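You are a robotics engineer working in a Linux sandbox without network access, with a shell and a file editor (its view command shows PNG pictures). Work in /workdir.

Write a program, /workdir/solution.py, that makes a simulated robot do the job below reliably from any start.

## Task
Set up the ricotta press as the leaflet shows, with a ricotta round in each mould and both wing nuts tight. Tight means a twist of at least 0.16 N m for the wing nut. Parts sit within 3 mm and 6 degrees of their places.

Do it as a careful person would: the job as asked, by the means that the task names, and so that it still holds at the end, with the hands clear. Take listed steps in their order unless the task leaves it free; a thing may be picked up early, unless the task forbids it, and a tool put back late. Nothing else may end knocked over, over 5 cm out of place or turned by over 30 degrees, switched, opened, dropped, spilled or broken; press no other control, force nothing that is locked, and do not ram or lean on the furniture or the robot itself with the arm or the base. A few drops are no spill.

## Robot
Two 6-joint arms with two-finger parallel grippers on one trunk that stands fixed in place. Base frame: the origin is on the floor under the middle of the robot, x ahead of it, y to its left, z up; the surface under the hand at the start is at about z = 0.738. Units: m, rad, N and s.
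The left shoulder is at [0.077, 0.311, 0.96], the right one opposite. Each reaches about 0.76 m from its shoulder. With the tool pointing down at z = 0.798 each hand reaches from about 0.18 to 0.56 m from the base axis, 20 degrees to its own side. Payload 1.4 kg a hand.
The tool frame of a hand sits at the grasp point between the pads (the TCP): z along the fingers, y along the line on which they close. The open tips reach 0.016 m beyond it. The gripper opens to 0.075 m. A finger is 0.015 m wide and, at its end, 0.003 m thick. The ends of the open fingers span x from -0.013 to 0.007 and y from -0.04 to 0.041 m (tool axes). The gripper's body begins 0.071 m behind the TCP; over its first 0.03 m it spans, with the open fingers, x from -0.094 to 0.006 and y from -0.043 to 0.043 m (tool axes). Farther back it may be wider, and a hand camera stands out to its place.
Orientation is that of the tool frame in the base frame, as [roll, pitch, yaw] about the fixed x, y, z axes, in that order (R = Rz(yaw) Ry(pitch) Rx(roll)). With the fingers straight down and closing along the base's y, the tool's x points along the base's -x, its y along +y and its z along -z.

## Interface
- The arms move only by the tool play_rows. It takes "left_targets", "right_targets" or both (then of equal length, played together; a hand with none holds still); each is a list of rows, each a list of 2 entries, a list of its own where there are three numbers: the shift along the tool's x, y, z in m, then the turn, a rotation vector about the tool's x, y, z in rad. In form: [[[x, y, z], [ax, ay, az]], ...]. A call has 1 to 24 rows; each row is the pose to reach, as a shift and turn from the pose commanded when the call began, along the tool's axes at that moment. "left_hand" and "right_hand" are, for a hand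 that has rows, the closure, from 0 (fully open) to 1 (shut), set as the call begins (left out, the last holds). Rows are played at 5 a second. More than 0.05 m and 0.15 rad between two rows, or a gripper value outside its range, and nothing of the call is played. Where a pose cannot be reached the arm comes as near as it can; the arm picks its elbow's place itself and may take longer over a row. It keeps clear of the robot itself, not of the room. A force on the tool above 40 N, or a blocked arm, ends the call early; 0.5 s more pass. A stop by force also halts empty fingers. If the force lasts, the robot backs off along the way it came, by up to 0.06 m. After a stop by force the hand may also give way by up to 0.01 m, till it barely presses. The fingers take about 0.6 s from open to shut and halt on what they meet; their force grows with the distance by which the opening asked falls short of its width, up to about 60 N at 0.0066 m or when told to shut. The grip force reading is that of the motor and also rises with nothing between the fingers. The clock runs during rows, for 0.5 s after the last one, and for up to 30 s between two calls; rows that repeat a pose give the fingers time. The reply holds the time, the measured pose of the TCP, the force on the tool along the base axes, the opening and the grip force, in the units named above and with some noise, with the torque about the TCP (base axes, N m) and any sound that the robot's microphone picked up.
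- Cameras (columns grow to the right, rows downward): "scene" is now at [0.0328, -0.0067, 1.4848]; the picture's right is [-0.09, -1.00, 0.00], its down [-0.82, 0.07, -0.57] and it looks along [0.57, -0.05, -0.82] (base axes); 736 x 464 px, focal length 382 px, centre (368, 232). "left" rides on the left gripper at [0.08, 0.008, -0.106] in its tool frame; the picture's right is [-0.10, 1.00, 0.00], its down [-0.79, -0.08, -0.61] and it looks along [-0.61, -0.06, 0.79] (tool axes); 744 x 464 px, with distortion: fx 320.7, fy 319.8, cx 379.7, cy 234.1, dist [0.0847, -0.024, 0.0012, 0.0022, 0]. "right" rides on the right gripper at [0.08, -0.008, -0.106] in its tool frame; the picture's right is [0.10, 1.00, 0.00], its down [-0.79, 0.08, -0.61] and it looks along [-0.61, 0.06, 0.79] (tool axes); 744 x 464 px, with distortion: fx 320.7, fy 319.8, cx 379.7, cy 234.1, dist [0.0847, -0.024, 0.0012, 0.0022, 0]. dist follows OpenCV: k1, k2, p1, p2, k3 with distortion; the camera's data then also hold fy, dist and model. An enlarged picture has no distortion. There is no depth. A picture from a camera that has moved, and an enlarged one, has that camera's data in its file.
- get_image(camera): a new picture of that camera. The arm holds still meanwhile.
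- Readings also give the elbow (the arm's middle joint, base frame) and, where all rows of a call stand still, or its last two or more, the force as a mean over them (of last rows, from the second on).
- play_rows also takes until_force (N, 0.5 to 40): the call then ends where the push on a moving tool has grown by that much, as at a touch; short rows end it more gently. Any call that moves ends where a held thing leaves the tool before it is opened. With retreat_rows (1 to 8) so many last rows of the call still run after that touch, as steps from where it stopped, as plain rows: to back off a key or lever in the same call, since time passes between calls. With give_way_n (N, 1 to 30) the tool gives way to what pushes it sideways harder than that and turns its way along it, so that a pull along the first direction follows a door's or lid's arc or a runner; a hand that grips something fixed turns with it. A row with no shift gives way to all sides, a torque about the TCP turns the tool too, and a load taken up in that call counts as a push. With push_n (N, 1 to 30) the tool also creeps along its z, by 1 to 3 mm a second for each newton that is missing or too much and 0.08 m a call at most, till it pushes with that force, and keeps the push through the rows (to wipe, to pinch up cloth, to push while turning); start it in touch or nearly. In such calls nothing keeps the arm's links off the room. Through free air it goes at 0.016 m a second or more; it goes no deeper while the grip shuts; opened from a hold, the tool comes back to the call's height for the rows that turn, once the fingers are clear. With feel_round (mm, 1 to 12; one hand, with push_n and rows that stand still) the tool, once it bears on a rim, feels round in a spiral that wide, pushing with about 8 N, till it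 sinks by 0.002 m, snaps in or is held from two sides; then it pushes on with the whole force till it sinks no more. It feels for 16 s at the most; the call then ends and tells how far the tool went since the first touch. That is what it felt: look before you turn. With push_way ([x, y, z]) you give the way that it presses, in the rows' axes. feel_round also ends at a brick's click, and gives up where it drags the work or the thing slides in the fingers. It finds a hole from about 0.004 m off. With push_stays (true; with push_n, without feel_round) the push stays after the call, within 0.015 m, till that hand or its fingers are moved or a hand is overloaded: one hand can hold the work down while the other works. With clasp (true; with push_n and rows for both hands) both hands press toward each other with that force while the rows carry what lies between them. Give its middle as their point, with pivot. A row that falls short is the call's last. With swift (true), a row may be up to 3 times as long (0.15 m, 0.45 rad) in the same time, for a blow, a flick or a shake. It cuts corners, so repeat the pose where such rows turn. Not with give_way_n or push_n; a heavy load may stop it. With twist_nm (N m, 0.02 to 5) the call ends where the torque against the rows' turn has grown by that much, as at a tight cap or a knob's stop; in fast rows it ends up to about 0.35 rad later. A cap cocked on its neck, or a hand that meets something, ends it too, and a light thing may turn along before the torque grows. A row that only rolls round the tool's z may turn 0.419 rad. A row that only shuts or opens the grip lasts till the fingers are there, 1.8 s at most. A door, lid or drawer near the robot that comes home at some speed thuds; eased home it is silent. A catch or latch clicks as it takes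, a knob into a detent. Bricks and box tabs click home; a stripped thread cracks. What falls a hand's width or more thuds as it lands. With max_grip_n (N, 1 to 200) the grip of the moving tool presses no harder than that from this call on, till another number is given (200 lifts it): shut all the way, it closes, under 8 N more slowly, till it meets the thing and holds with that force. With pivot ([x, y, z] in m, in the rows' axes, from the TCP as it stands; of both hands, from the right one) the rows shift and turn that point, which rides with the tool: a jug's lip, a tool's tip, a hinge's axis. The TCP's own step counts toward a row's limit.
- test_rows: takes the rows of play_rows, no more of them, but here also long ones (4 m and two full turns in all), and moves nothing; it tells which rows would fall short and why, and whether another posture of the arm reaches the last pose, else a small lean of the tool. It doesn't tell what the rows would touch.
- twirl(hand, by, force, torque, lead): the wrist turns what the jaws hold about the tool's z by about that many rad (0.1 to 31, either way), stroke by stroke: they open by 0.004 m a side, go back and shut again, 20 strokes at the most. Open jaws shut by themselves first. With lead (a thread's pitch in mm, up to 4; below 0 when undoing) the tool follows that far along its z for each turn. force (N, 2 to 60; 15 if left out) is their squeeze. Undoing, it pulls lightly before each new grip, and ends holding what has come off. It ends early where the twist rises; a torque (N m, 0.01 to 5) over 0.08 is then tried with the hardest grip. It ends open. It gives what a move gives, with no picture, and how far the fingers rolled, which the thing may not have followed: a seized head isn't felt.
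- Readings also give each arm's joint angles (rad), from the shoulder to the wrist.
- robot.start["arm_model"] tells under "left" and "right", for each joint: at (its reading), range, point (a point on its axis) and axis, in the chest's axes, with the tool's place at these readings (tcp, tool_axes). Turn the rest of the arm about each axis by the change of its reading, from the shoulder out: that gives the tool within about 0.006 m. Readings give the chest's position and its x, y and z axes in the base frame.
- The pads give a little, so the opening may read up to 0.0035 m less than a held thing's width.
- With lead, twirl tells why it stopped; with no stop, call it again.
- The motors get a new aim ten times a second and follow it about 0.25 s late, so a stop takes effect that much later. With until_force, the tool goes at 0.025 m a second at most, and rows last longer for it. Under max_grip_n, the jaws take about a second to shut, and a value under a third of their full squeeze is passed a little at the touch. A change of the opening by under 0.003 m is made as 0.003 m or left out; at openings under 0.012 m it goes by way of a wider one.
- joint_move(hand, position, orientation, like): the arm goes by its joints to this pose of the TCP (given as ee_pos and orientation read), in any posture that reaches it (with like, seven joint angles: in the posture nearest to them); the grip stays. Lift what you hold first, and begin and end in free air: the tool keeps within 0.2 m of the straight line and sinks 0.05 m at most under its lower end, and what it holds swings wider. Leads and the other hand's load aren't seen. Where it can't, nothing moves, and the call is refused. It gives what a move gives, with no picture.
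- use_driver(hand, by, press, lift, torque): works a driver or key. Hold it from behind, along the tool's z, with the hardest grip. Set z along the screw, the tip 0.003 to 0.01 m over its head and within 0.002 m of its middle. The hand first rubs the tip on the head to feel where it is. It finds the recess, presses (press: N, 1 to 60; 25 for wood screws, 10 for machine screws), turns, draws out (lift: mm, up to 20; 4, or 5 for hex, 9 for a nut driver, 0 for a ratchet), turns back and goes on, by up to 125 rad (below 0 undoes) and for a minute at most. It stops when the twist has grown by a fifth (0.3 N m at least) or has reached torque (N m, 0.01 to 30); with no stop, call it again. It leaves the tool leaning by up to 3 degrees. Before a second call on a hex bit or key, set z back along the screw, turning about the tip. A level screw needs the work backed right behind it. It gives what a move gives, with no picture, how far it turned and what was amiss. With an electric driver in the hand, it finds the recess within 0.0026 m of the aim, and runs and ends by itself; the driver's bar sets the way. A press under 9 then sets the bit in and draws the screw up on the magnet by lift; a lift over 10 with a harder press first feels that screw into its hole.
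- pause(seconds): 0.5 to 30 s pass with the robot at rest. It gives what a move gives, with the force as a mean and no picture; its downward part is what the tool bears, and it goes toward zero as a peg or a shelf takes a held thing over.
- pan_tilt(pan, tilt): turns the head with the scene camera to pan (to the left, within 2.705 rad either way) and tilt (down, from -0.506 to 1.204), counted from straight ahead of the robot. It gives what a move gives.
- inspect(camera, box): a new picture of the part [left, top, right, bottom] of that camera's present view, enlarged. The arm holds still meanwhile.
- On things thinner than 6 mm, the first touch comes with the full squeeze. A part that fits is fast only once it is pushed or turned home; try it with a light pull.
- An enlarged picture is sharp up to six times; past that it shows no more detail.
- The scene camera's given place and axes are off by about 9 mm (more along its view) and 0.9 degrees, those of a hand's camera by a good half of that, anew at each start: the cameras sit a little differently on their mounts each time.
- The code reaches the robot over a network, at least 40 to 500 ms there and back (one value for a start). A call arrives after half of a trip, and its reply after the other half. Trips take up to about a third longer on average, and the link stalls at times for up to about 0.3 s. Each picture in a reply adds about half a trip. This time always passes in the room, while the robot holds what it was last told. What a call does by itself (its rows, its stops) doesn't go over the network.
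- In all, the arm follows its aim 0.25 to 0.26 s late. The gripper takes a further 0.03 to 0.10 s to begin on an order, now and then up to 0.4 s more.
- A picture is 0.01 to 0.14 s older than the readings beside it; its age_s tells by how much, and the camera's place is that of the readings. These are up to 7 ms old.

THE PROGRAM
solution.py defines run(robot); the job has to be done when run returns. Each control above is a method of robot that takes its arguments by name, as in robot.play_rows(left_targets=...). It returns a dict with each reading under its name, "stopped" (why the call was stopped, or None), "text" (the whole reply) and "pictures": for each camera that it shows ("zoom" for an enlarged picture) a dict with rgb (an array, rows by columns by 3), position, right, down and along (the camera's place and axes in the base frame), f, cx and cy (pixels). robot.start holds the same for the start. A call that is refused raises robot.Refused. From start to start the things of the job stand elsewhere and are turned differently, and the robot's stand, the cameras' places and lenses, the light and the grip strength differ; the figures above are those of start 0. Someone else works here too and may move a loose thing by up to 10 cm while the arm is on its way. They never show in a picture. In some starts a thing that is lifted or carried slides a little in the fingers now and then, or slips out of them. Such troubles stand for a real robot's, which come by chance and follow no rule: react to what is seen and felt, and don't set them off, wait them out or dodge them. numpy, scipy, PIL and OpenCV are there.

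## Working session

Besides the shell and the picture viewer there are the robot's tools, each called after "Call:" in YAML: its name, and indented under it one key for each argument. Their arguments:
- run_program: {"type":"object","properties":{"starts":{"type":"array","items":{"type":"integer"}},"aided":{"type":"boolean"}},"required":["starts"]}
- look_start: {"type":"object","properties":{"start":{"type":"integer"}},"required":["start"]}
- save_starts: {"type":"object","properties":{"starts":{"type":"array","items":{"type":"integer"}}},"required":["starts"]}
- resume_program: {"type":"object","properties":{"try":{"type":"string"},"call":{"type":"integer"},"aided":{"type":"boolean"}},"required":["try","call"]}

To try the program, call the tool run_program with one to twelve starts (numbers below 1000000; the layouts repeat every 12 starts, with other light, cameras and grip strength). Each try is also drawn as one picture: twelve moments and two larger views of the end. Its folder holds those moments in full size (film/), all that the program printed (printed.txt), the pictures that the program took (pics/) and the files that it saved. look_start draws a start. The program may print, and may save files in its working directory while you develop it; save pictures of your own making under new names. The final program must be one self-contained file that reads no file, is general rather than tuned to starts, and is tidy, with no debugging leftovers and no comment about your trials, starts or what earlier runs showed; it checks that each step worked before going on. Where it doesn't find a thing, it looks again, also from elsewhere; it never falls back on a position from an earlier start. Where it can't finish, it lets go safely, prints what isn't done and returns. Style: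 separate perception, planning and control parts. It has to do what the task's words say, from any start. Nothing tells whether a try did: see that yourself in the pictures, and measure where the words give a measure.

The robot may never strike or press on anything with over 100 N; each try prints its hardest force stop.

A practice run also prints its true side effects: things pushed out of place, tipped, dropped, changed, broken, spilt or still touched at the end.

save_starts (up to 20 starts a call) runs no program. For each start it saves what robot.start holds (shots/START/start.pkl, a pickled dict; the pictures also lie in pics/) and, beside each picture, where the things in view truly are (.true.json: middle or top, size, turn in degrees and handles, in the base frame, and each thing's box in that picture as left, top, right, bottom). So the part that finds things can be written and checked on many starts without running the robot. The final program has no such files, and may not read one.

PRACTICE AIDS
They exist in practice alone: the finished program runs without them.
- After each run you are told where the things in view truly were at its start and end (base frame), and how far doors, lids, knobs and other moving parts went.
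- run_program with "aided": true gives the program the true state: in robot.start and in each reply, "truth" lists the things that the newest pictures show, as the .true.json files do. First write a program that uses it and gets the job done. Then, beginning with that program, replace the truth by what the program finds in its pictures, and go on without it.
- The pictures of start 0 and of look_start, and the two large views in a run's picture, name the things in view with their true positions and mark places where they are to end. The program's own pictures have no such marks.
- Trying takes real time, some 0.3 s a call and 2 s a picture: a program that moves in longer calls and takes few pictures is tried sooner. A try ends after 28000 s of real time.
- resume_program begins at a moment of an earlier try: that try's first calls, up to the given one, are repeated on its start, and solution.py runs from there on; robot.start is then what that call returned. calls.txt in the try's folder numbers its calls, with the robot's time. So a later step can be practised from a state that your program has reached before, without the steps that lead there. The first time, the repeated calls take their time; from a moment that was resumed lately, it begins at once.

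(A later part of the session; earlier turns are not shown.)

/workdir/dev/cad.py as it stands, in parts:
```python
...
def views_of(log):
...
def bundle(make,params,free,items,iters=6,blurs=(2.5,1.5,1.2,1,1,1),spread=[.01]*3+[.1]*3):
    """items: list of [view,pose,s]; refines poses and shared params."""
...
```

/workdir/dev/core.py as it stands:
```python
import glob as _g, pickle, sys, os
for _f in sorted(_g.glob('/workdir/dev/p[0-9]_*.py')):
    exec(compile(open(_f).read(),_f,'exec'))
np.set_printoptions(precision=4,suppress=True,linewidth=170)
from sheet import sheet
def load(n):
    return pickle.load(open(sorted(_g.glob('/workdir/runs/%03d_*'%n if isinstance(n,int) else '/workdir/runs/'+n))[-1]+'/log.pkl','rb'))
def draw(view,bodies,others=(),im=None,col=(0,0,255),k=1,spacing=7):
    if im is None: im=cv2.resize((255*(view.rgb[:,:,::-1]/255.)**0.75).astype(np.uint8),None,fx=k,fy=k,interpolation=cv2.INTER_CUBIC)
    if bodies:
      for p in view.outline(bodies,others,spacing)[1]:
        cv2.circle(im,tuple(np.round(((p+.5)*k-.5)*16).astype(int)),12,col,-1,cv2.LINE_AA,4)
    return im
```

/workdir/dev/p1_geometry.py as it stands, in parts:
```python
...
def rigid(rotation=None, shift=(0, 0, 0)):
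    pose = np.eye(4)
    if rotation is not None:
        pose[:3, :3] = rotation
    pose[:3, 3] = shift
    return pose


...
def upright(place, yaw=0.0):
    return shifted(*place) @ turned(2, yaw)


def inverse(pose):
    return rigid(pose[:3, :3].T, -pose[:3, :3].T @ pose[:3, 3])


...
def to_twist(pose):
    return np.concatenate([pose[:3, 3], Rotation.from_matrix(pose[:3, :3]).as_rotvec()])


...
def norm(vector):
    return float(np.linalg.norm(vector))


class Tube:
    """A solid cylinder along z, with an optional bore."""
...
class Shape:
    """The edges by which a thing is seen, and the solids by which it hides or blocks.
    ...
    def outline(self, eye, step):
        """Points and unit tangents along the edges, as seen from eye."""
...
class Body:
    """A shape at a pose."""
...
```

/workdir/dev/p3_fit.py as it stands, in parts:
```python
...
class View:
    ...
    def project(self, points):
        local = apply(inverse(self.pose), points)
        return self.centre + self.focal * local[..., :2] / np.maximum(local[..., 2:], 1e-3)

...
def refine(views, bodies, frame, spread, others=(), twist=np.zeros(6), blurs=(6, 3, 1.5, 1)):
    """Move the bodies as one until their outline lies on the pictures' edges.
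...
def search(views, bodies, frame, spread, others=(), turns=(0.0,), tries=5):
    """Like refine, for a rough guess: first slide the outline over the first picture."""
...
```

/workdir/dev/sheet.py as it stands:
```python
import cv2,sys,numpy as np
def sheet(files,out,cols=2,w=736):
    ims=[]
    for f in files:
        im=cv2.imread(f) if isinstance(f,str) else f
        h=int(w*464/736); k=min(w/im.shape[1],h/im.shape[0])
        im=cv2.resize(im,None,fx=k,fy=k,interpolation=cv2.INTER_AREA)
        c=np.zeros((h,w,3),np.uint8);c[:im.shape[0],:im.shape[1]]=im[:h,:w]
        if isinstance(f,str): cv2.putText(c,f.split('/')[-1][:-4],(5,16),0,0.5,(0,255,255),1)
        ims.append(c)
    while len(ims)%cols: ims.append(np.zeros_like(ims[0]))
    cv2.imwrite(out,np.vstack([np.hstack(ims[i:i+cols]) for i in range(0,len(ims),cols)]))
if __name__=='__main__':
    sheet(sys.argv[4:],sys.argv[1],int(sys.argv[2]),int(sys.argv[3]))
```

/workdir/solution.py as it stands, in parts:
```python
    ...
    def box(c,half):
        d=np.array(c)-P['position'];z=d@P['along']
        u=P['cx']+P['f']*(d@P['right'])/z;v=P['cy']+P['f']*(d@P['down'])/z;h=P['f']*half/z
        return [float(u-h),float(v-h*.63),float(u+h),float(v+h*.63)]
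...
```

```bash
cd /workdir/dev && cat /tmp/c3.py /tmp/c4.py /tmp/f.py; mkdir -p old; cp /tmp/*.py old/
```

```text
import sys; sys.path.insert(0,'/workdir/dev')
from cad import *
allitems=pickle.load(open('/tmp/items.pkl','rb'))
for it in allitems: it[1]=it[1]@shifted(0,0,-1.5e-3)
def press2(p,s,v=None):
    k=s*MM;g=lambda n:p[n]*k
    def rim(a,b,z): return [(g('sp'),-b,z),(a,-b,z),(a,b,z),(-a,b,z),(-a,-b,z),(-g('sp'),-b,z)]
    circles=[];walls=[];solids=[block([-g('A')+1.5*k,-g('B')+1.5*k,0],[g('A')-1.5*k,g('B')-1.5*k,g('hb')])]
    for x in (-1,1):
        circles+=[(x*g('xr'),g('hr'),g('ro')),(x*g('xr'),g('hr2'),g('ri')),(x*g('xd'),g('top'),g('rt')),(x*g('xr'),g('h3'),g('r3')),(x*g('xr'),g('h3'),g('r4')),(x*g('xr'),g('hf'),g('r5')),(x*g('xr'),g('hf'),g('r6'))]
        walls+=[(x*g('xd'),g('rd'),g('th'),g('top')-1.5*k)]
        solids+=[Tube(g('ro')-.6*k,0,g('h3')-.6*k,g('ri')+.6*k,x*g('xr')),Tube(g('rd')-.1*k,0,g('top')-1.2*k,x=x*g('xd'))]
    lines=[rim(g('a'),g('b'),g('ht')),rim(g('a2'),g('b2'),g('ht'))]
    e=v.eye;T=v.T;e=apply(inverse(T),e)
    A,B,h=g('A'),g('B'),g('hb')
    for sg in (-1,1):
        if sg*e[0]<A: lines.append([(sg*A,-B+5*k,h),(sg*A,B-5*k,h)])
        if sg*e[1]<B: lines+=[[(x*15*k,sg*B,h),(x*(A-5*k),sg*B,h)] for x in(-1,1)]
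        lines+=[[(sg*g('sx'),-g('b'),g('sh')),(sg*g('sx'),-g('sy'),g('sh'))]]
    lines.append([(-9*k,-g('sy'),g('sf')),(9*k,-g('sy'),g('sf'))])
    return Shape(circles,walls,lines,solids)
P2=dict(sp=12,hb=20,xr=40.9,hr=30,hr2=29.5,ro=34.1,ri=30.5,xd=102,top=175,rt=3,rd=4,th=150,a=85,b=53,a2=83.2,b2=51,ht=30.5,h3=31,r3=31.4,r4=32.9,hf=24.8,r5=30,r6=34.3,A=120.5,B=69.3,sx=11.5,sy=82,sh=30,sf=24)
for it in allitems: it[0].T=it[1]
items=[it for i,it in enumerate(allitems) if i%2==0 or it[0].cam=='scene']
p=bundle(press2,P2,'xr hr hr2 ro ri a rt rd b a2 b2 ht h3 r3 r4 hf r5 r6 A B hb sx sy sh sf'.split(),items,blurs=(3,2.5,2,1.5,1.5,1.2,1,1,1,.8,.8,.8))
ims=[draw(it[0],[Body(press2(p,it[2],it[0]),it[1])],k=2,spacing=9) for it in (items[0],items[17])]
cv2.imwrite('/tmp/a.png',np.vstack([ims[0][150:850,200:1200],ims[1][:700,:1000]]))
import sys; sys.path.insert(0,'/workdir/dev')
exec(open('/tmp/c3.py').read().split("for it in allitems: it[0].T")[0])
from scipy.optimize import least_squares
P2.update(xr=40.85,hr=30.2,hr2=29.9,ro=34,ri=30.55,a=85,rt=3.08,rd=3.9,b=52.8,a2=83.2,b2=50.6,ht=31,h3=31.6,r3=31.35,r4=32.9,hf=25,r5=30,r6=34.27,A=121.5,B=68.5,hb=20.1,sx=11.9,sy=83.7,sh=29,sf=23.6,top=173.2)
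rows={}
for v,T,s in allitems:
    v.T=T;b=Body(press2(P2,s,v),T);f=refine([v],[b],T,[.01]*3+[.1]*3,blurs=(4,3,2,1.5,1,1));T=f.motion@T;v._slopes=None
    if v.cam=='scene': print('scene',to_twist(inverse(v.F)@T)*[1e3,1e3,1e3,57.3,57.3,57.3]);continue
    rows.setdefault((v.name,v.cam),[]).append((v.q,v.tool,inverse(T)@v.pose,inverse(v.tool)@v.pose,v.F,f.score))
pickle.dump(rows,open('/tmp/rows.pkl','wb'))
for k,r in rows.items():
    print(k)
    for i,(q,tool,cam,mount,F,sc) in enumerate(r):
        true=F@cam@inverse(mount);d=true@inverse(tool)
        if i<19: print('  ',i,np.round(tool[:3,3],3),'dp',np.round((true[:3,3]-tool[:3,3])*1e3,1),'dr',np.round(to_twist(d)[3:]*57.3,1),'%.2f'%sc)
    if k[1]=='right':break
import sys; sys.path.insert(0,'/workdir/dev')
from cad import *
groups={}
for name in ('005_start3','008_start10','008_start9'):
    for v in views_of(load(name)):
        if v.box[1]==140:
            v.pose=inverse(v.tool)@v.pose;groups.setdefault((name,v.cam),[]).append(v)
def tri(vs,pxs,sg=1):
    A=[];b=[]
    for v,px in zip(vs,pxs):
        d=v.pose[:3,:3]@np.array([*((np.array(px)-v.centre)/v.focal),1]);d/=norm(d)
        e=v.eye-np.array([0,sg*v.opening/2,0]);M=np.eye(3)-np.outer(d,d);A.append(M);b.append(M@e)
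    return np.linalg.lstsq(np.vstack(A),np.concatenate(b),rcond=None)[0]*1e3
g=groups[('005_start3','left')];vs=[g[0],g[2]]
for n,px in dict(tipo=[(587,110),(462,121)],tipi=[(572,113),(449,124)],kink=[(662,198),(513,208)],ink=[(570,165),(452,175)]).items(): print(n,tri(vs,px))
def fing(p,o):
    L=[]
    for sg in(-1,1):
        P=lambda x,t,z:(x*MM,sg*(o/2+t*MM),z*MM)
        L.append([P(p['x0'],p['t0'],p['z0']),P(p['x1'],p['t1'],p['z1']),P(p['x2'],p['t2'],-40)])
        L.append([P(p['x0'],0.3,p['zt']),P(p['x0'],2.0,p['zt'])])
        if o>0.02: L.append([P(p['x3'],p['g'],p['z3']),P(p['x4'],p['g'],p['z4']),P(p['x5'],p['g5'],-20)])
    return Shape(lines=L)
def fit(p,free,blurs):
  poses={k:np.eye(4) for k in groups}
  for k,vs in groups.items():
    v=[v for v in vs if v.opening>0.07][0]
    poses[k]=search([v],[Body(fing(p,v.opening),np.eye(4))],rigid(None,v.eye),[.004]*3+[.008]*3).motion
  for blur in blurs:
    nf=len(free);N=nf+6*len(groups);Hs=np.zeros((N,N));gs=np.zeros(N);sc=[]
    Hs[:nf,:nf]+=np.eye(nf)*0.3
    for gi,(k,vs) in enumerate(groups.items()):
        T=poses[k];sl=slice(nf+6*gi,nf+6*gi+6);fr=rigid(None,vs[0].eye);pr=1/np.array([.003]*3+[.006]*3)**2*3
        Hs[sl,sl]+=np.diag(pr);gs[sl]-=pr*to_twist(inverse(fr)@T@fr)
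        for v in vs:
            sh=fing(p,v.opening);ts=np.linspace(.05,.95,14)
            pts=lambda sh:np.vstack([a+np.outer(ts,b-a) for a,b in sh.segments])
            W=apply(T,pts(sh));px=v.project(W);tan=np.repeat([b-a for a,b in sh.segments],14,axis=0)@T[:3,:3].T
            t=v.project(W+1e-3*tan)-px;t/=np.linalg.norm(t,axis=1,keepdims=True);n=np.column_stack([-t[:,1],t[:,0]]);m=v.shows(px)
            J=np.zeros((len(W),N));J[:,sl]=np.einsum('ni,nij->nj',n,pixel_rates(v,W,T@fr))
            for j,f in enumerate(free):
                q=dict(p);q[f]+=1e-3;J[:,j]=np.einsum('ni,ni->n',n,v.project(apply(T,pts(fing(q,v.opening))))-px)/1e-3
            off,st=v.edges_across(px,n,int(2.5*blur)+2);sup=st**2*np.exp(-.5*(off/blur)**2)*m[:,None];s2=sup**2/((sup**2).sum(1,keepdims=True)+.03)
            Hs+=J.T@(J*s2.sum(1)[:,None]);gs+=J.T@(s2*off).sum(1);sc.append(np.sqrt(sup.max(1)[m]).mean())
    d=np.linalg.solve(Hs,gs)
    for f,x in zip(free,d): p[f]+=x
    for gi,k in enumerate(groups):
        fr=rigid(None,groups[k][0].eye);poses[k]=poses[k]@fr@from_twist(d[nf+6*gi:nf+6*gi+6])@inverse(fr)
  print('%.3f'%np.mean(sc),{k:round(float(x),2) for k,x in p.items()})
  for k,T in poses.items(): fr=rigid(None,groups[k][0].eye);print(k,np.round(to_twist(inverse(fr)@T@fr)*[1e3,1e3,1e3,57.3,57.3,57.3],2),np.round(T[:3,3]*1e3,1))
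  return poses
p=dict(x0=4,t0=2.6,z0=9,zt=10,x1=5,t1=6,z1=-12,x2=6,t2=16,x3=-1,z3=10,x4=-10,z4=3,x5=-34,g=0,g5=0)
poses=fit(p,[k for k in p if k not in('g',)],[10,8,8,6,6,5,4,4,3,3,2,2,2,1.5,1.5,1,1])
ims=[draw(v,[Body(fing(p,v.opening),poses[k])]) for k in list(groups)[::3] for v in groups[k][::2]]
sheet(ims[:4],'/tmp/a.png',2,640)
```

View /workdir/start0/pics/000_scene.png

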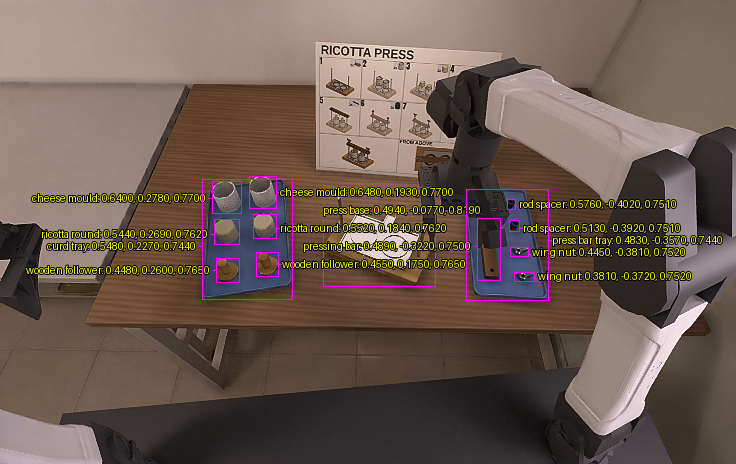

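```bash
cd /workdir && python -c "
import json
for t in json.load(open('shots/3/pics/'+[f for f in __import__('os').listdir('shots/3/pics') if 'scene' in f and 'true' in f][0])) : print(t)
" | cut -c1-330; ls runs/005_start3/pics | head -80
```

```text
time_s
things
000_left.json
000_left.png
000_right.json
000_right.png
000_scene.json
000_scene.png
003_scene.json
003_scene.png
004_zoom.json
004_zoom.png
005_zoom.json
005_zoom.png
006_zoom.json
006_zoom.png
007_zoom.json
007_zoom.png
011_zoom.json
011_zoom.png
015_zoom.json
015_zoom.png
024_zoom.json
024_zoom.png
027_zoom.json
027_zoom.png
031_zoom.json
031_zoom.png
035_zoom.json
035_zoom.png
038_zoom.json
038_zoom.png
042_zoom.json
042_zoom.png
046_zoom.json
046_zoom.png
050_zoom.json
050_zoom.png
053_zoom.json
053_zoom.png
057_zoom.json
057_zoom.png
061_zoom.json
061_zoom.png
066_zoom.json
066_zoom.png
068_zoom.json
068_zoom.png
070_zoom.json
070_zoom.png
073_zoom.json
073_zoom.png
075_left.json
075_left.png
079_zoom.json
079_zoom.png
083_zoom.json
083_zoom.png
087_zoom.json
087_zoom.png
091_zoom.json
091_zoom.png
094_zoom.json
094_zoom.png
098_zoom.json
098_zoom.png
101_zoom.json
101_zoom.png
105_zoom.json
105_zoom.png
109_zoom.json
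109_zoom.png
113_zoom.json
113_zoom.png
116_zoom.json
116_zoom.png
118_zoom.json
118_zoom.png
120_zoom.json
120_zoom.png
122_right.json
122_right.png
```

```bash
cd /workdir && python -c "
import json
for t in json.load(open('shots/3/pics/000_scene.true.json'))['things'] : print(t)
" | cut -c1-330; cd runs/005_start3/pics; python /workdir/dev/sheet.py /tmp/a.png 4 480 004_zoom.png 005_zoom.png 006_zoom.png 007_zoom.png 011_zoom.png 015_zoom.png 024_zoom.png 027_zoom.png 031_zoom.png 035_zoom.png 038_zoom.png 042_zoom.png 046_zoom.png 050_zoom.png 053_zoom.png 057_zoom.png;  python /workdir/dev/sheet.py /tmp/b.png 4 480 061_zoom.png 066_zoom.png 070_zoom.png 073_zoom.png 079_zoom.png 083_zoom.png 087_zoom.png 091_zoom.png 094_zoom.png 098_zoom.png 101_zoom.png 105_zoom.png 109_zoom.png 113_zoom.png 116_zoom.png 120_zoom.png
```

```text
{'name': 'press base', 'centre': [0.453, 0.01, 0.836], 'size': [0.257, 0.16, 0.187], 'yaw': 71.0, 'tilt': 0, 'foot_top_z': [0.742, 0.929], 'box': [279, 183, 401, 284]}
{'name': 'cheese mould', 'centre': [0.581, 0.341, 0.778], 'size': [0.062, 0.062, 0.064], 'yaw': -103.0, 'tilt': 0, 'foot_top_z': [0.746, 0.81], 'box': [180, 181, 218, 218]}
{'name': 'ricotta round', 'centre': [0.491, 0.362, 0.77], 'size': [0.052, 0.052, 0.047], 'yaw': -103.0, 'tilt': 0, 'foot_top_z': [0.746, 0.793], 'box': [170, 221, 202, 250]}
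{'name': 'wooden follower', 'centre': [0.401, 0.382, 0.773], 'size': [0.054, 0.054, 0.053], 'yaw': -103.0, 'tilt': 0, 'foot_top_z': [0.746, 0.8], 'box': [157, 262, 188, 289]}
{'name': 'rod spacer', 'centre': [0.474, -0.283, 0.757], 'size': [0.021, 0.021, 0.021], 'yaw': -102.0, 'tilt': 0, 'foot_top_z': [0.746, 0.767], 'box': [465, 212, 476, 225]}
{'name': 'cheese mould', 'centre': [0.562, 0.254, 0.778], 'size': [0.062, 0.062, 0.064], 'yaw': -103.0, 'tilt': 0, 'foot_top_z': [0.746, 0.81], 'box': [218, 184, 253, 222]}
{'name': 'ricotta round', 'centre': [0.471, 0.274, 0.77], 'size': [0.052, 0.052, 0.047], 'yaw': -103.0, 'tilt': 0, 'foot_top_z': [0.746, 0.793], 'box': [209, 224, 240, 254]}
{'name': 'wooden follower', 'centre': [0.381, 0.295, 0.773], 'size': [0.054, 0.054, 0.053], 'yaw': -103.0, 'tilt': 0, 'foot_top_z': [0.746, 0.8], 'box': [200, 266, 227, 294]}
{'name': 'rod spacer', 'centre': [0.542, -0.298, 0.757], 'size': [0.021, 0.021, 0.021], 'yaw': -102.0, 'tilt': 0, 'foot_top_z': [0.746, 0.767], 'box': [464, 189, 475, 201]}
{'name': 'pressing bar', 'centre': [0.451, -0.214, 0.755], 'size': [0.248, 0.034, 0.017], 'yaw': -12.0, 'tilt': 0, 'foot_top_z': [0.746, 0.763], 'box': [434, 185, 452, 283]}
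{'name': 'wing nut', 'centre': [0.401, -0.267, 0.758], 'size': [0.047, 0.019, 0.024], 'yaw': -102.0, 'tilt': 0, 'foot_top_z': [0.746, 0.77], 'box': [461, 243, 483, 253]}
{'name': 'wing nut', 'centre': [0.334, -0.252, 0.758], 'size': [0.047, 0.019, 0.024], 'yaw': -102.0, 'tilt': 0, 'foot_top_z': [0.746, 0.77], 'box': [462, 271, 485, 281]}
{'name': 'press bar tray', 'centre': [0.444, -0.247, 0.748], 'size': [0.143, 0.32, 0.012], 'yaw': -102.0, 'tilt': 0, 'foot_top_z': [0.742, 0.754], 'box': [424, 178, 494, 303]}
{'name': 'curd tray', 'centre': [0.481, 0.318, 0.748], 'size': [0.195, 0.292, 0.012], 'yaw': -103.0, 'tilt': 0, 'foot_top_z': [0.742, 0.754], 'box': [142, 188, 266, 308]}
```

View /tmp/a.png

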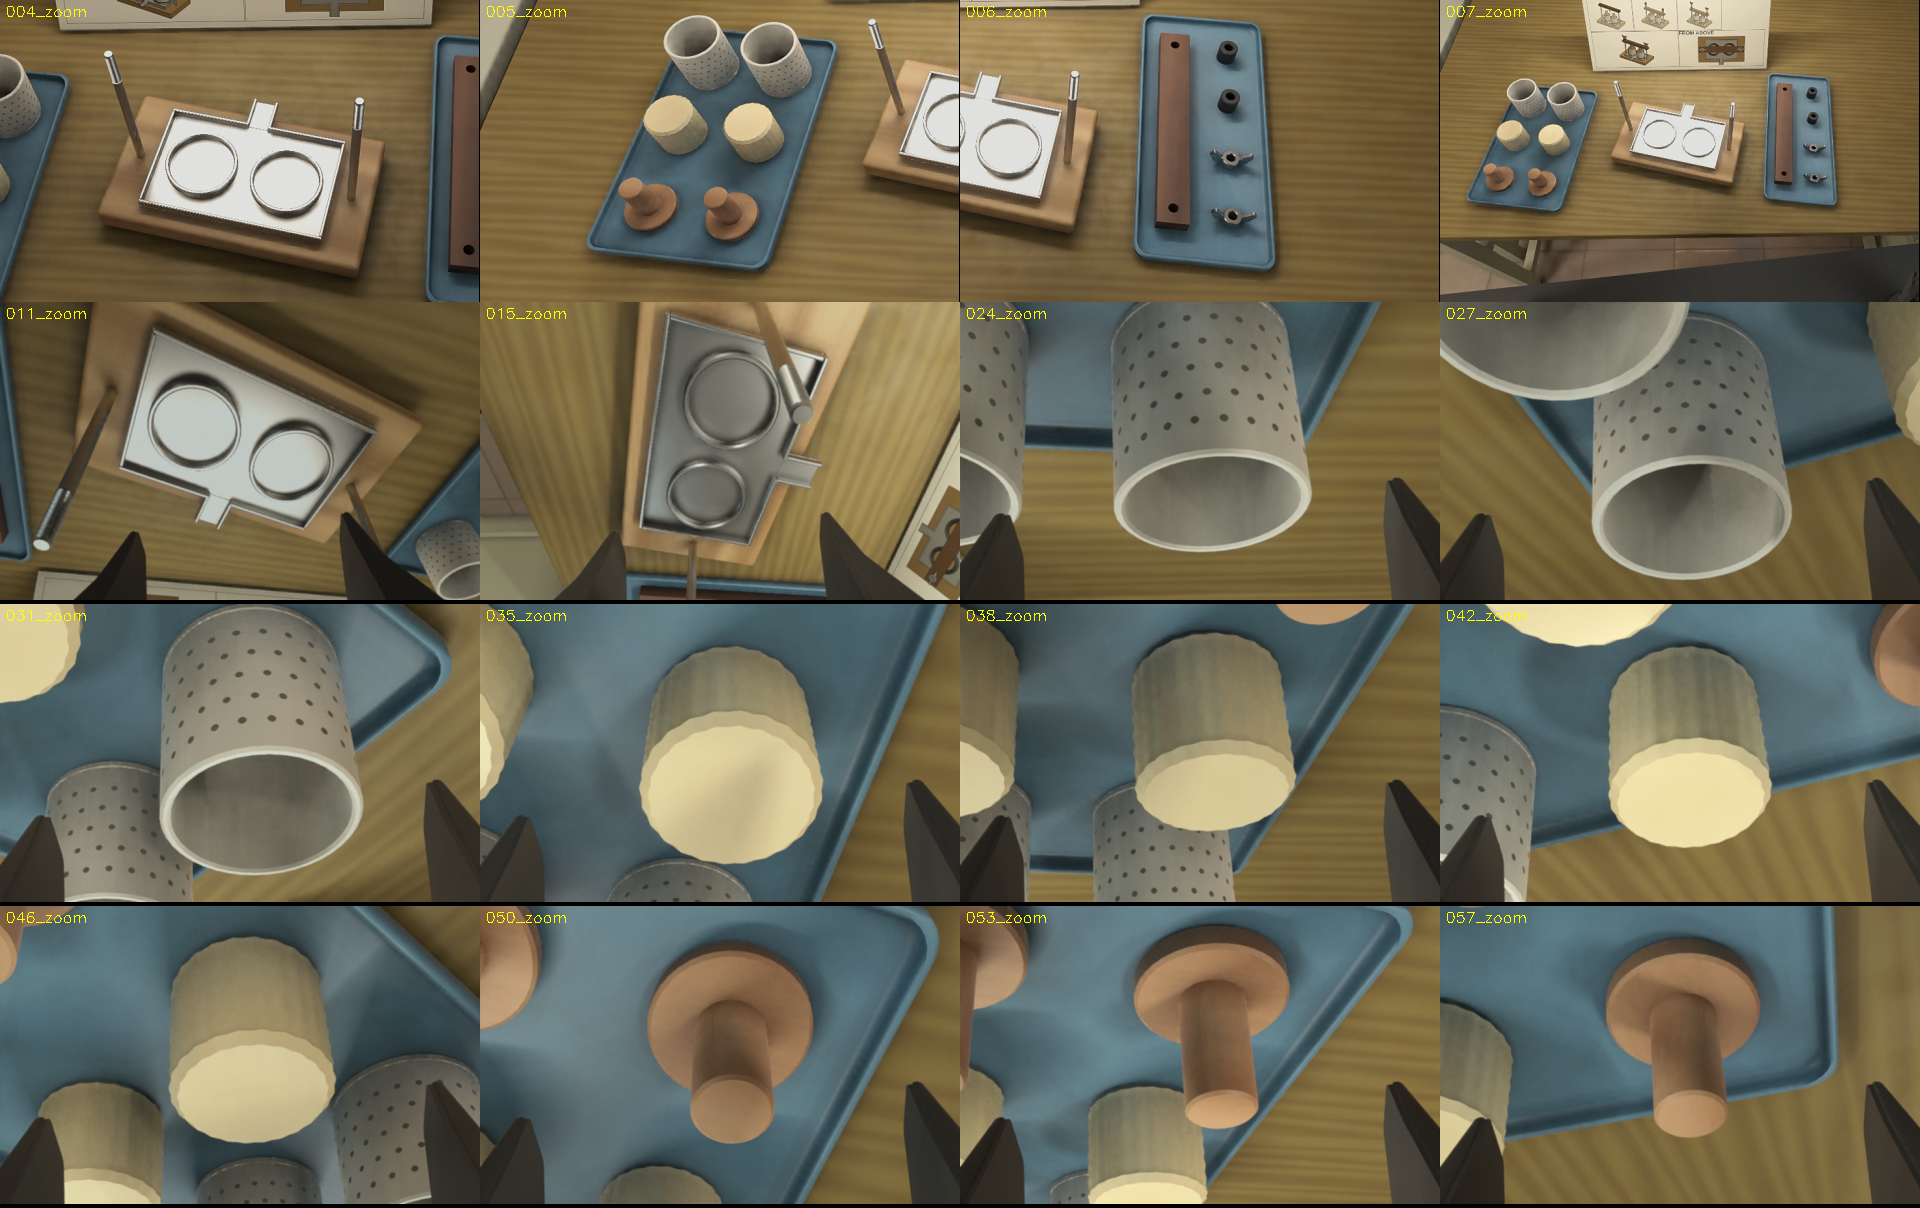

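View /tmp/b.png

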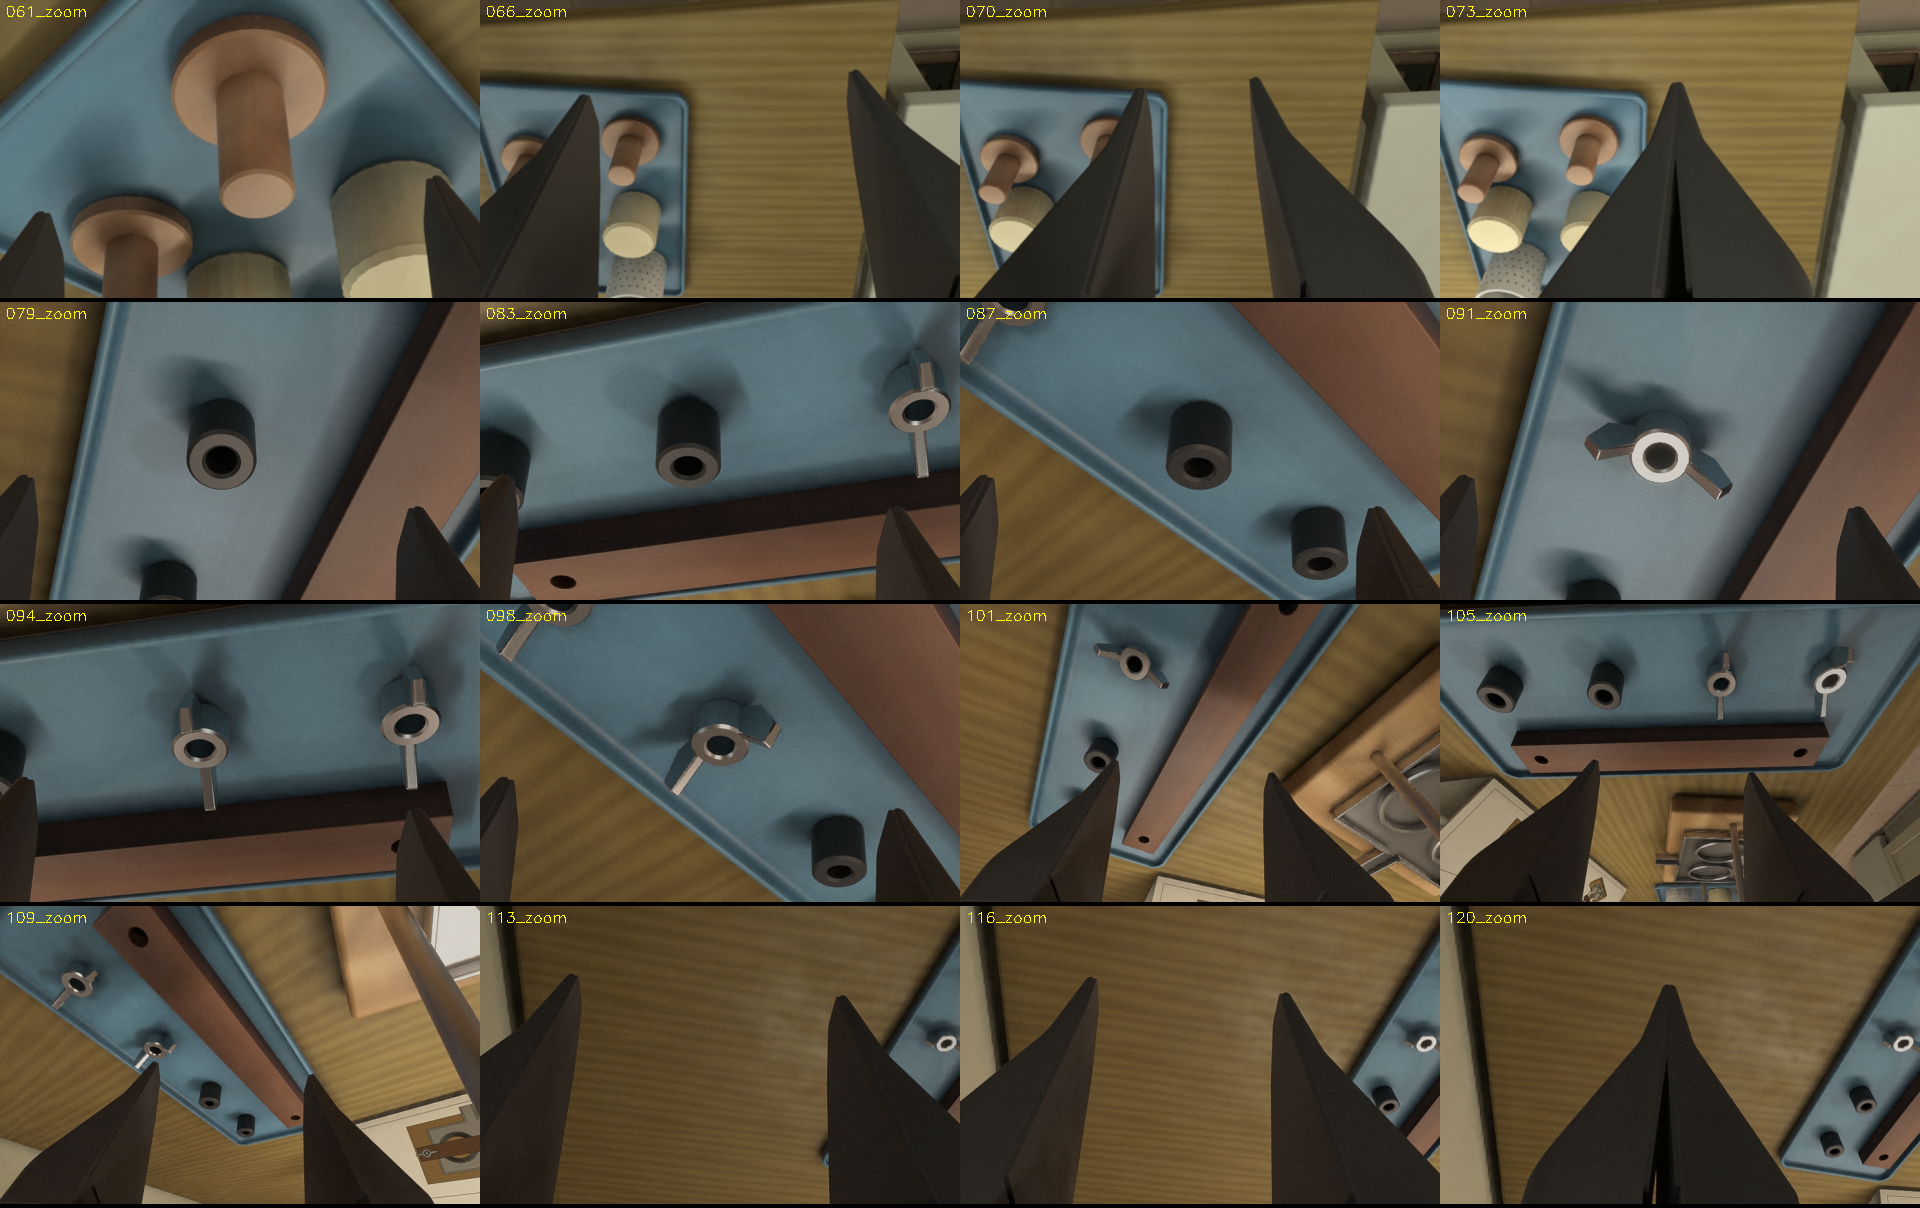

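```bash
cd /workdir/runs/005_start3/pics; python -c "
import cv2,numpy as np
def c(f,x,y,w,h,k):
    im=cv2.imread(f)[y:y+h,x:x+w];im=(255*(im/255.)**0.7).astype(np.uint8)
    return cv2.resize(im,(500,500),interpolation=cv2.INTER_CUBIC)
a=[c('031_zoom.png',190,0,440,440,1),c('038_zoom.png',220,30,340,340,1),c('057_zoom.png',210,35,340,340,1)]
b=[c('083_zoom.png',240,135,165,165,1),c('091_zoom.png',215,120,250,250,1),c('098_zoom.png',270,115,200,200,1)]
cv2.imwrite('/tmp/a.png',np.vstack([np.hstack(a),np.hstack(b)]))
"
```

```text
(no output)
```

View /tmp/a.png

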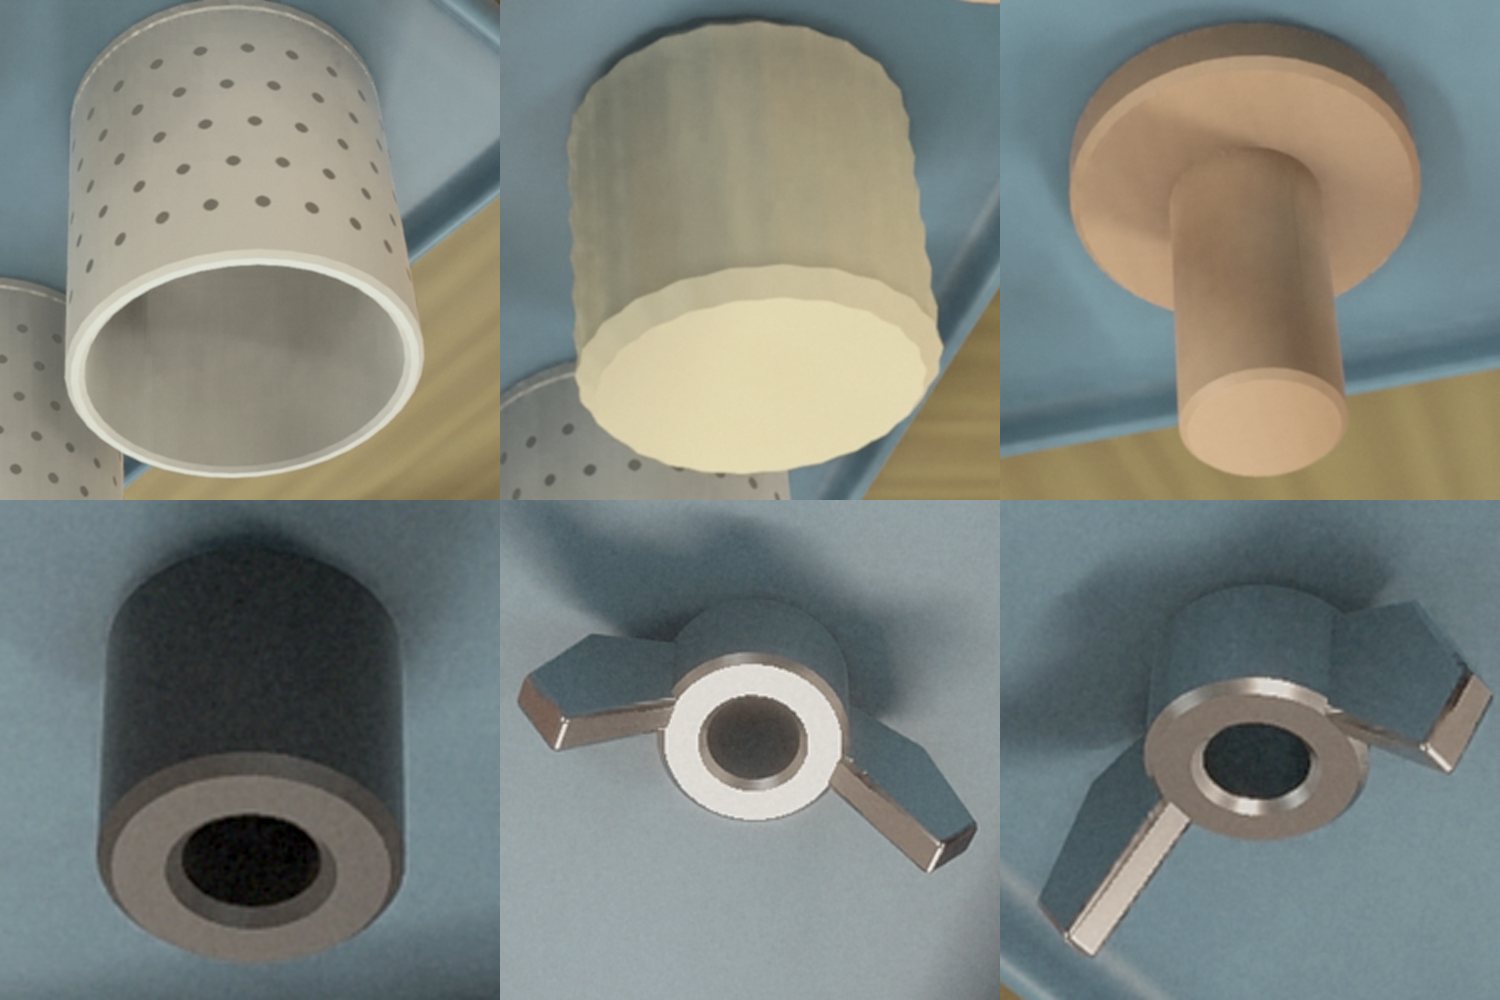

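```bash
cd /workdir/dev && cat > /tmp/parts.py <<'EOF'
import sys; sys.path.insert(0,'/workdir/dev')
from cad import *
log=load('005_start3');s=1.0708
import json
things=json.load(open('/workdir/shots/3/pics/000_scene.true.json'))['things']
def mk(fn):
    def make(p,s,v=None):
        k=s*MM
        return fn(lambda n:p[n]*k,k)
    return make
@mk
def mould(g,k): return Shape([(0,g('z1'),g('R')),(0,g('H'),g('r1')),(0,g('H'),g('r2')),(0,g('z3'),g('r3')),(0,g('z0'),g('R'))],[(0,g('R'),3*k,57*k)],[],[Tube(g('R')-.15*k,0,g('z1')-.1*k,g('r3')+.15*k)])
@mk
def rnd(g,k): return Shape([(0,g('z1'),g('R')),(0,g('H'),g('r1')),(0,g('z0'),g('R'))],[(0,g('Rw'),4*k,40*k)],[],[Tube(g('R')-.3*k,0,g('z1')-.1*k)])
@mk
def foll(g,k): return Shape([(0,g('z0'),g('R')),(0,g('z1'),g('R')),(0,g('z2'),g('r2')),(0,g('z3'),g('rs')),(0,g('H'),g('r4'))],[(0,g('rs'),10*k,48*k),(0,g('R'),1*k,7*k)],[],[Tube(g('R')-.15*k,0,g('z1')-.1*k),Tube(g('rs')-.1*k,0,g('z3')-.1*k)])
@mk
def spac(g,k): return Shape([(0,g('z0'),g('R')),(0,g('z1'),g('R')),(0,g('H'),g('r1')),(0,g('H'),g('r2')),(0,g('z3'),g('r3'))],[(0,g('R'),1*k,19*k)],[],[Tube(g('R')-.1*k,0,g('z1')-.1*k,g('r3')+.1*k),Tube(g('r1')-.2*k,0,g('H')-.2*k,g('r2')+.2*k)])
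@mk
def nut(g,k):
    L=[]
    for a in (-1,1):
        t=g('t')
        for b in(-1,1): L.append([(a*g('x0'),b*t,g('w0')),(a*g('x1'),b*t,g('w1')),(a*g('x2'),b*t,g('w2'))])
        L+=[[(a*g('x1'),-t,g('w1')),(a*g('x1'),t,g('w1'))],[(a*g('x2'),-t,g('w2')),(a*g('x2'),t,g('w2'))]]
    return Shape([(0,g('z1'),g('R')),(0,g('H'),g('r1')),(0,g('H'),g('r2')),(0,g('z3'),g('r3'))],[],L,[Tube(g('R')-.1*k,0,g('z1')-.1*k,g('r3')+.1*k),Tube(g('r1')-.2*k,0,g('H')-.2*k,g('r2')+.2*k)])
M={'cheese mould':(mould,dict(R=29,H=60,z1=59,r1=28,r2=27,r3=26.2,z3=59.2,z0=0.8),'z1 r1 r2 r3 z3 z0'),
'ricotta round':(rnd,dict(R=24.3,Rw=24.4,H=44,z1=41.5,r1=22,z0=2),'z1 r1 z0 Rw'),
'wooden follower':(foll,dict(R=25,z0=.8,z1=7.2,z2=8,r2=24.2,z3=49.2,rs=10,H=50,r4=9.2),'z0 z1 z2 r2 z3 rs r4'),
'rod spacer':(spac,dict(R=10,z0=.8,z1=19.2,H=20,r1=9.2,r2=5.4,r3=4.6,z3=19.2),'z0 z1 r1 r2 r3 z3'),
'wing nut':(nut,dict(R=9,z1=13.2,H=14,r1=8.2,r2=4.9,r3=4.2,z3=13.3,t=1.5,x0=8.5,w0=13.5,x1=18,w1=22,x2=22,w2=20),'z1 H r1 r2 r3 z3 t w0 x1 x2 w2')}
vs=[v for v in views_of(log) if v.cam!='scene' and v.box[1]!=140]
items={}
for v in vs:
    c=[(norm(v.project(np.array(t['centre']))-v.size/2),i) for i,t in enumerate(things) if t['name'] in M or t['name'] in('pressing bar','press base')]
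    t=things[min(c)[1]]
    if t['name'] not in M: continue
    make,p,free=M[t['name']];F=upright([*t['centre'][:2],t['foot_top_z'][0]],t['yaw']*DEG)
    f=search([v],[Body(make(p,s),F)],rigid(None,v.tool[:3,3]),[.02]*3+[.04]*3,tries=12)
    f2=refine([v],[Body(make(p,s),f.motion@F)],f.motion@F,[.01]*3+[.05]*3,blurs=(10,8,6,6,4,3,2,1.5))
    print(t['name'],'%.2f %.2f'%(f.score,f2.score),np.round(to_twist(inverse(F)@f2.motion@f.motion@F)*[1e3,1e3,1e3,57,57,57],1))
    items.setdefault(t['name'],[]).append([v,f2.motion@f.motion@F,s])
ims=[]
for n,its in items.items():
    make,p,free=M[n]
    import io,contextlib
    with contextlib.redirect_stdout(io.StringIO()) as o: p=bundle(make,p,free.split(),its,blurs=(6,5,4,4,3,3,2,2,2,1.5,1.5,1.2,1,1,1,1))
    print(n,o.getvalue().splitlines()[-1])
    for it in its[:3]:
        im=draw(it[0],[Body(make(p,s),it[1])],k=2,spacing=5);b=Body(make(p,s),it[1]);px=it[0].outline([b])[1]*2
        c=(px.min(0)+px.max(0))/2;h=(px.max(0)-px.min(0)).max()*.6
        ims.append(cv2.resize(cv2.getRectSubPix(im,(int(2*h),int(2*h)),tuple(c)),(380,380),interpolation=cv2.INTER_AREA))
cv2.imwrite('/tmp/a.png',np.hstack([np.vstack(ims[i:i+3]) for i in range(0,len(ims),3)]))
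EOF
python /tmp/parts.py
```

```text
cheese mould 0.53 0.62 [-0.5 -1.4 -0.8  0.8 -1.   0.1]
cheese mould 0.49 0.57 [1.5 1.1 0.5 1.3 0.1 0. ]
cheese mould 0.55 0.66 [-6.4 -3.6  0.3 -0.4 -0.6  0.1]
ricotta round 0.54 0.64 [ 0.1 -2.5  0.7  0.6  0.4  0. ]
ricotta round 0.47 0.57 [-0.7 -0.8 -0.6  1.9 -0.6  0.1]
ricotta round 0.54 0.64 [ 1.1  1.2 -0.5  1.3  1.1  0. ]
ricotta round 0.53 0.64 [-5.  -3.1 -0.6  0.3 -1.2  0. ]
wooden follower 0.40 0.46 [ 0.4 -4.6  4.2  0.2  0.3  0. ]
wooden follower 0.38 0.45 [ 0.6 -5.9  2.5  2.7 -1.   0.1]
wooden follower 0.35 0.43 [ 4.8  0.7  3.4  0.2  1.9 -0. ]
wooden follower 0.45 0.50 [-6.4 -6.1  1.6 -0.4 -0.6  0.1]
rod spacer 0.71 0.79 [ 3.9  2.4  1.4  1.8 -0.2 -0. ]
rod spacer 0.71 0.77 [ 4.6  8.3  1.1  2.3 -0.5 -0.1]
rod spacer 0.68 0.73 [-3.7 -2.1  2.1  1.3 -0.2 -0. ]
wing nut 0.54 0.60 [ 4.7  0.1  2.4 -0.1 -1.3  1. ]
wing nut 0.61 0.65 [ 10.  -60.8  -0.7   3.2  -1.6   2. ]
wing nut 0.55 0.62 [-8.5 -7.4  5.4 -0.1  1.8  4. ]
cheese mould blur 1 score 0.634 z1=58.65 r1=26.97 r2=26.97 r3=25.74 z3=58.49 z0=1.97
ricotta round blur 1 score 0.614 z1=41.04 r1=21.77 z0=2.84 Rw=24.27
wooden follower blur 1 score 0.732 z0=2.21 z1=8.77 z2=8.77 r2=25.01 z3=50.00 rs=10.91 r4=10.96
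rod spacer blur 1 score 0.720 z0=0.60 z1=19.02 r1=8.99 r2=4.20 r3=4.53 z3=18.95
wing nut blur 1 score 0.647 z1=11.60 H=11.57 r1=9.00 r2=4.38 r3=4.39 z3=11.50 t=1.57 w0=12.36 x1=18.41 x2=23.59 w2=17.08
```

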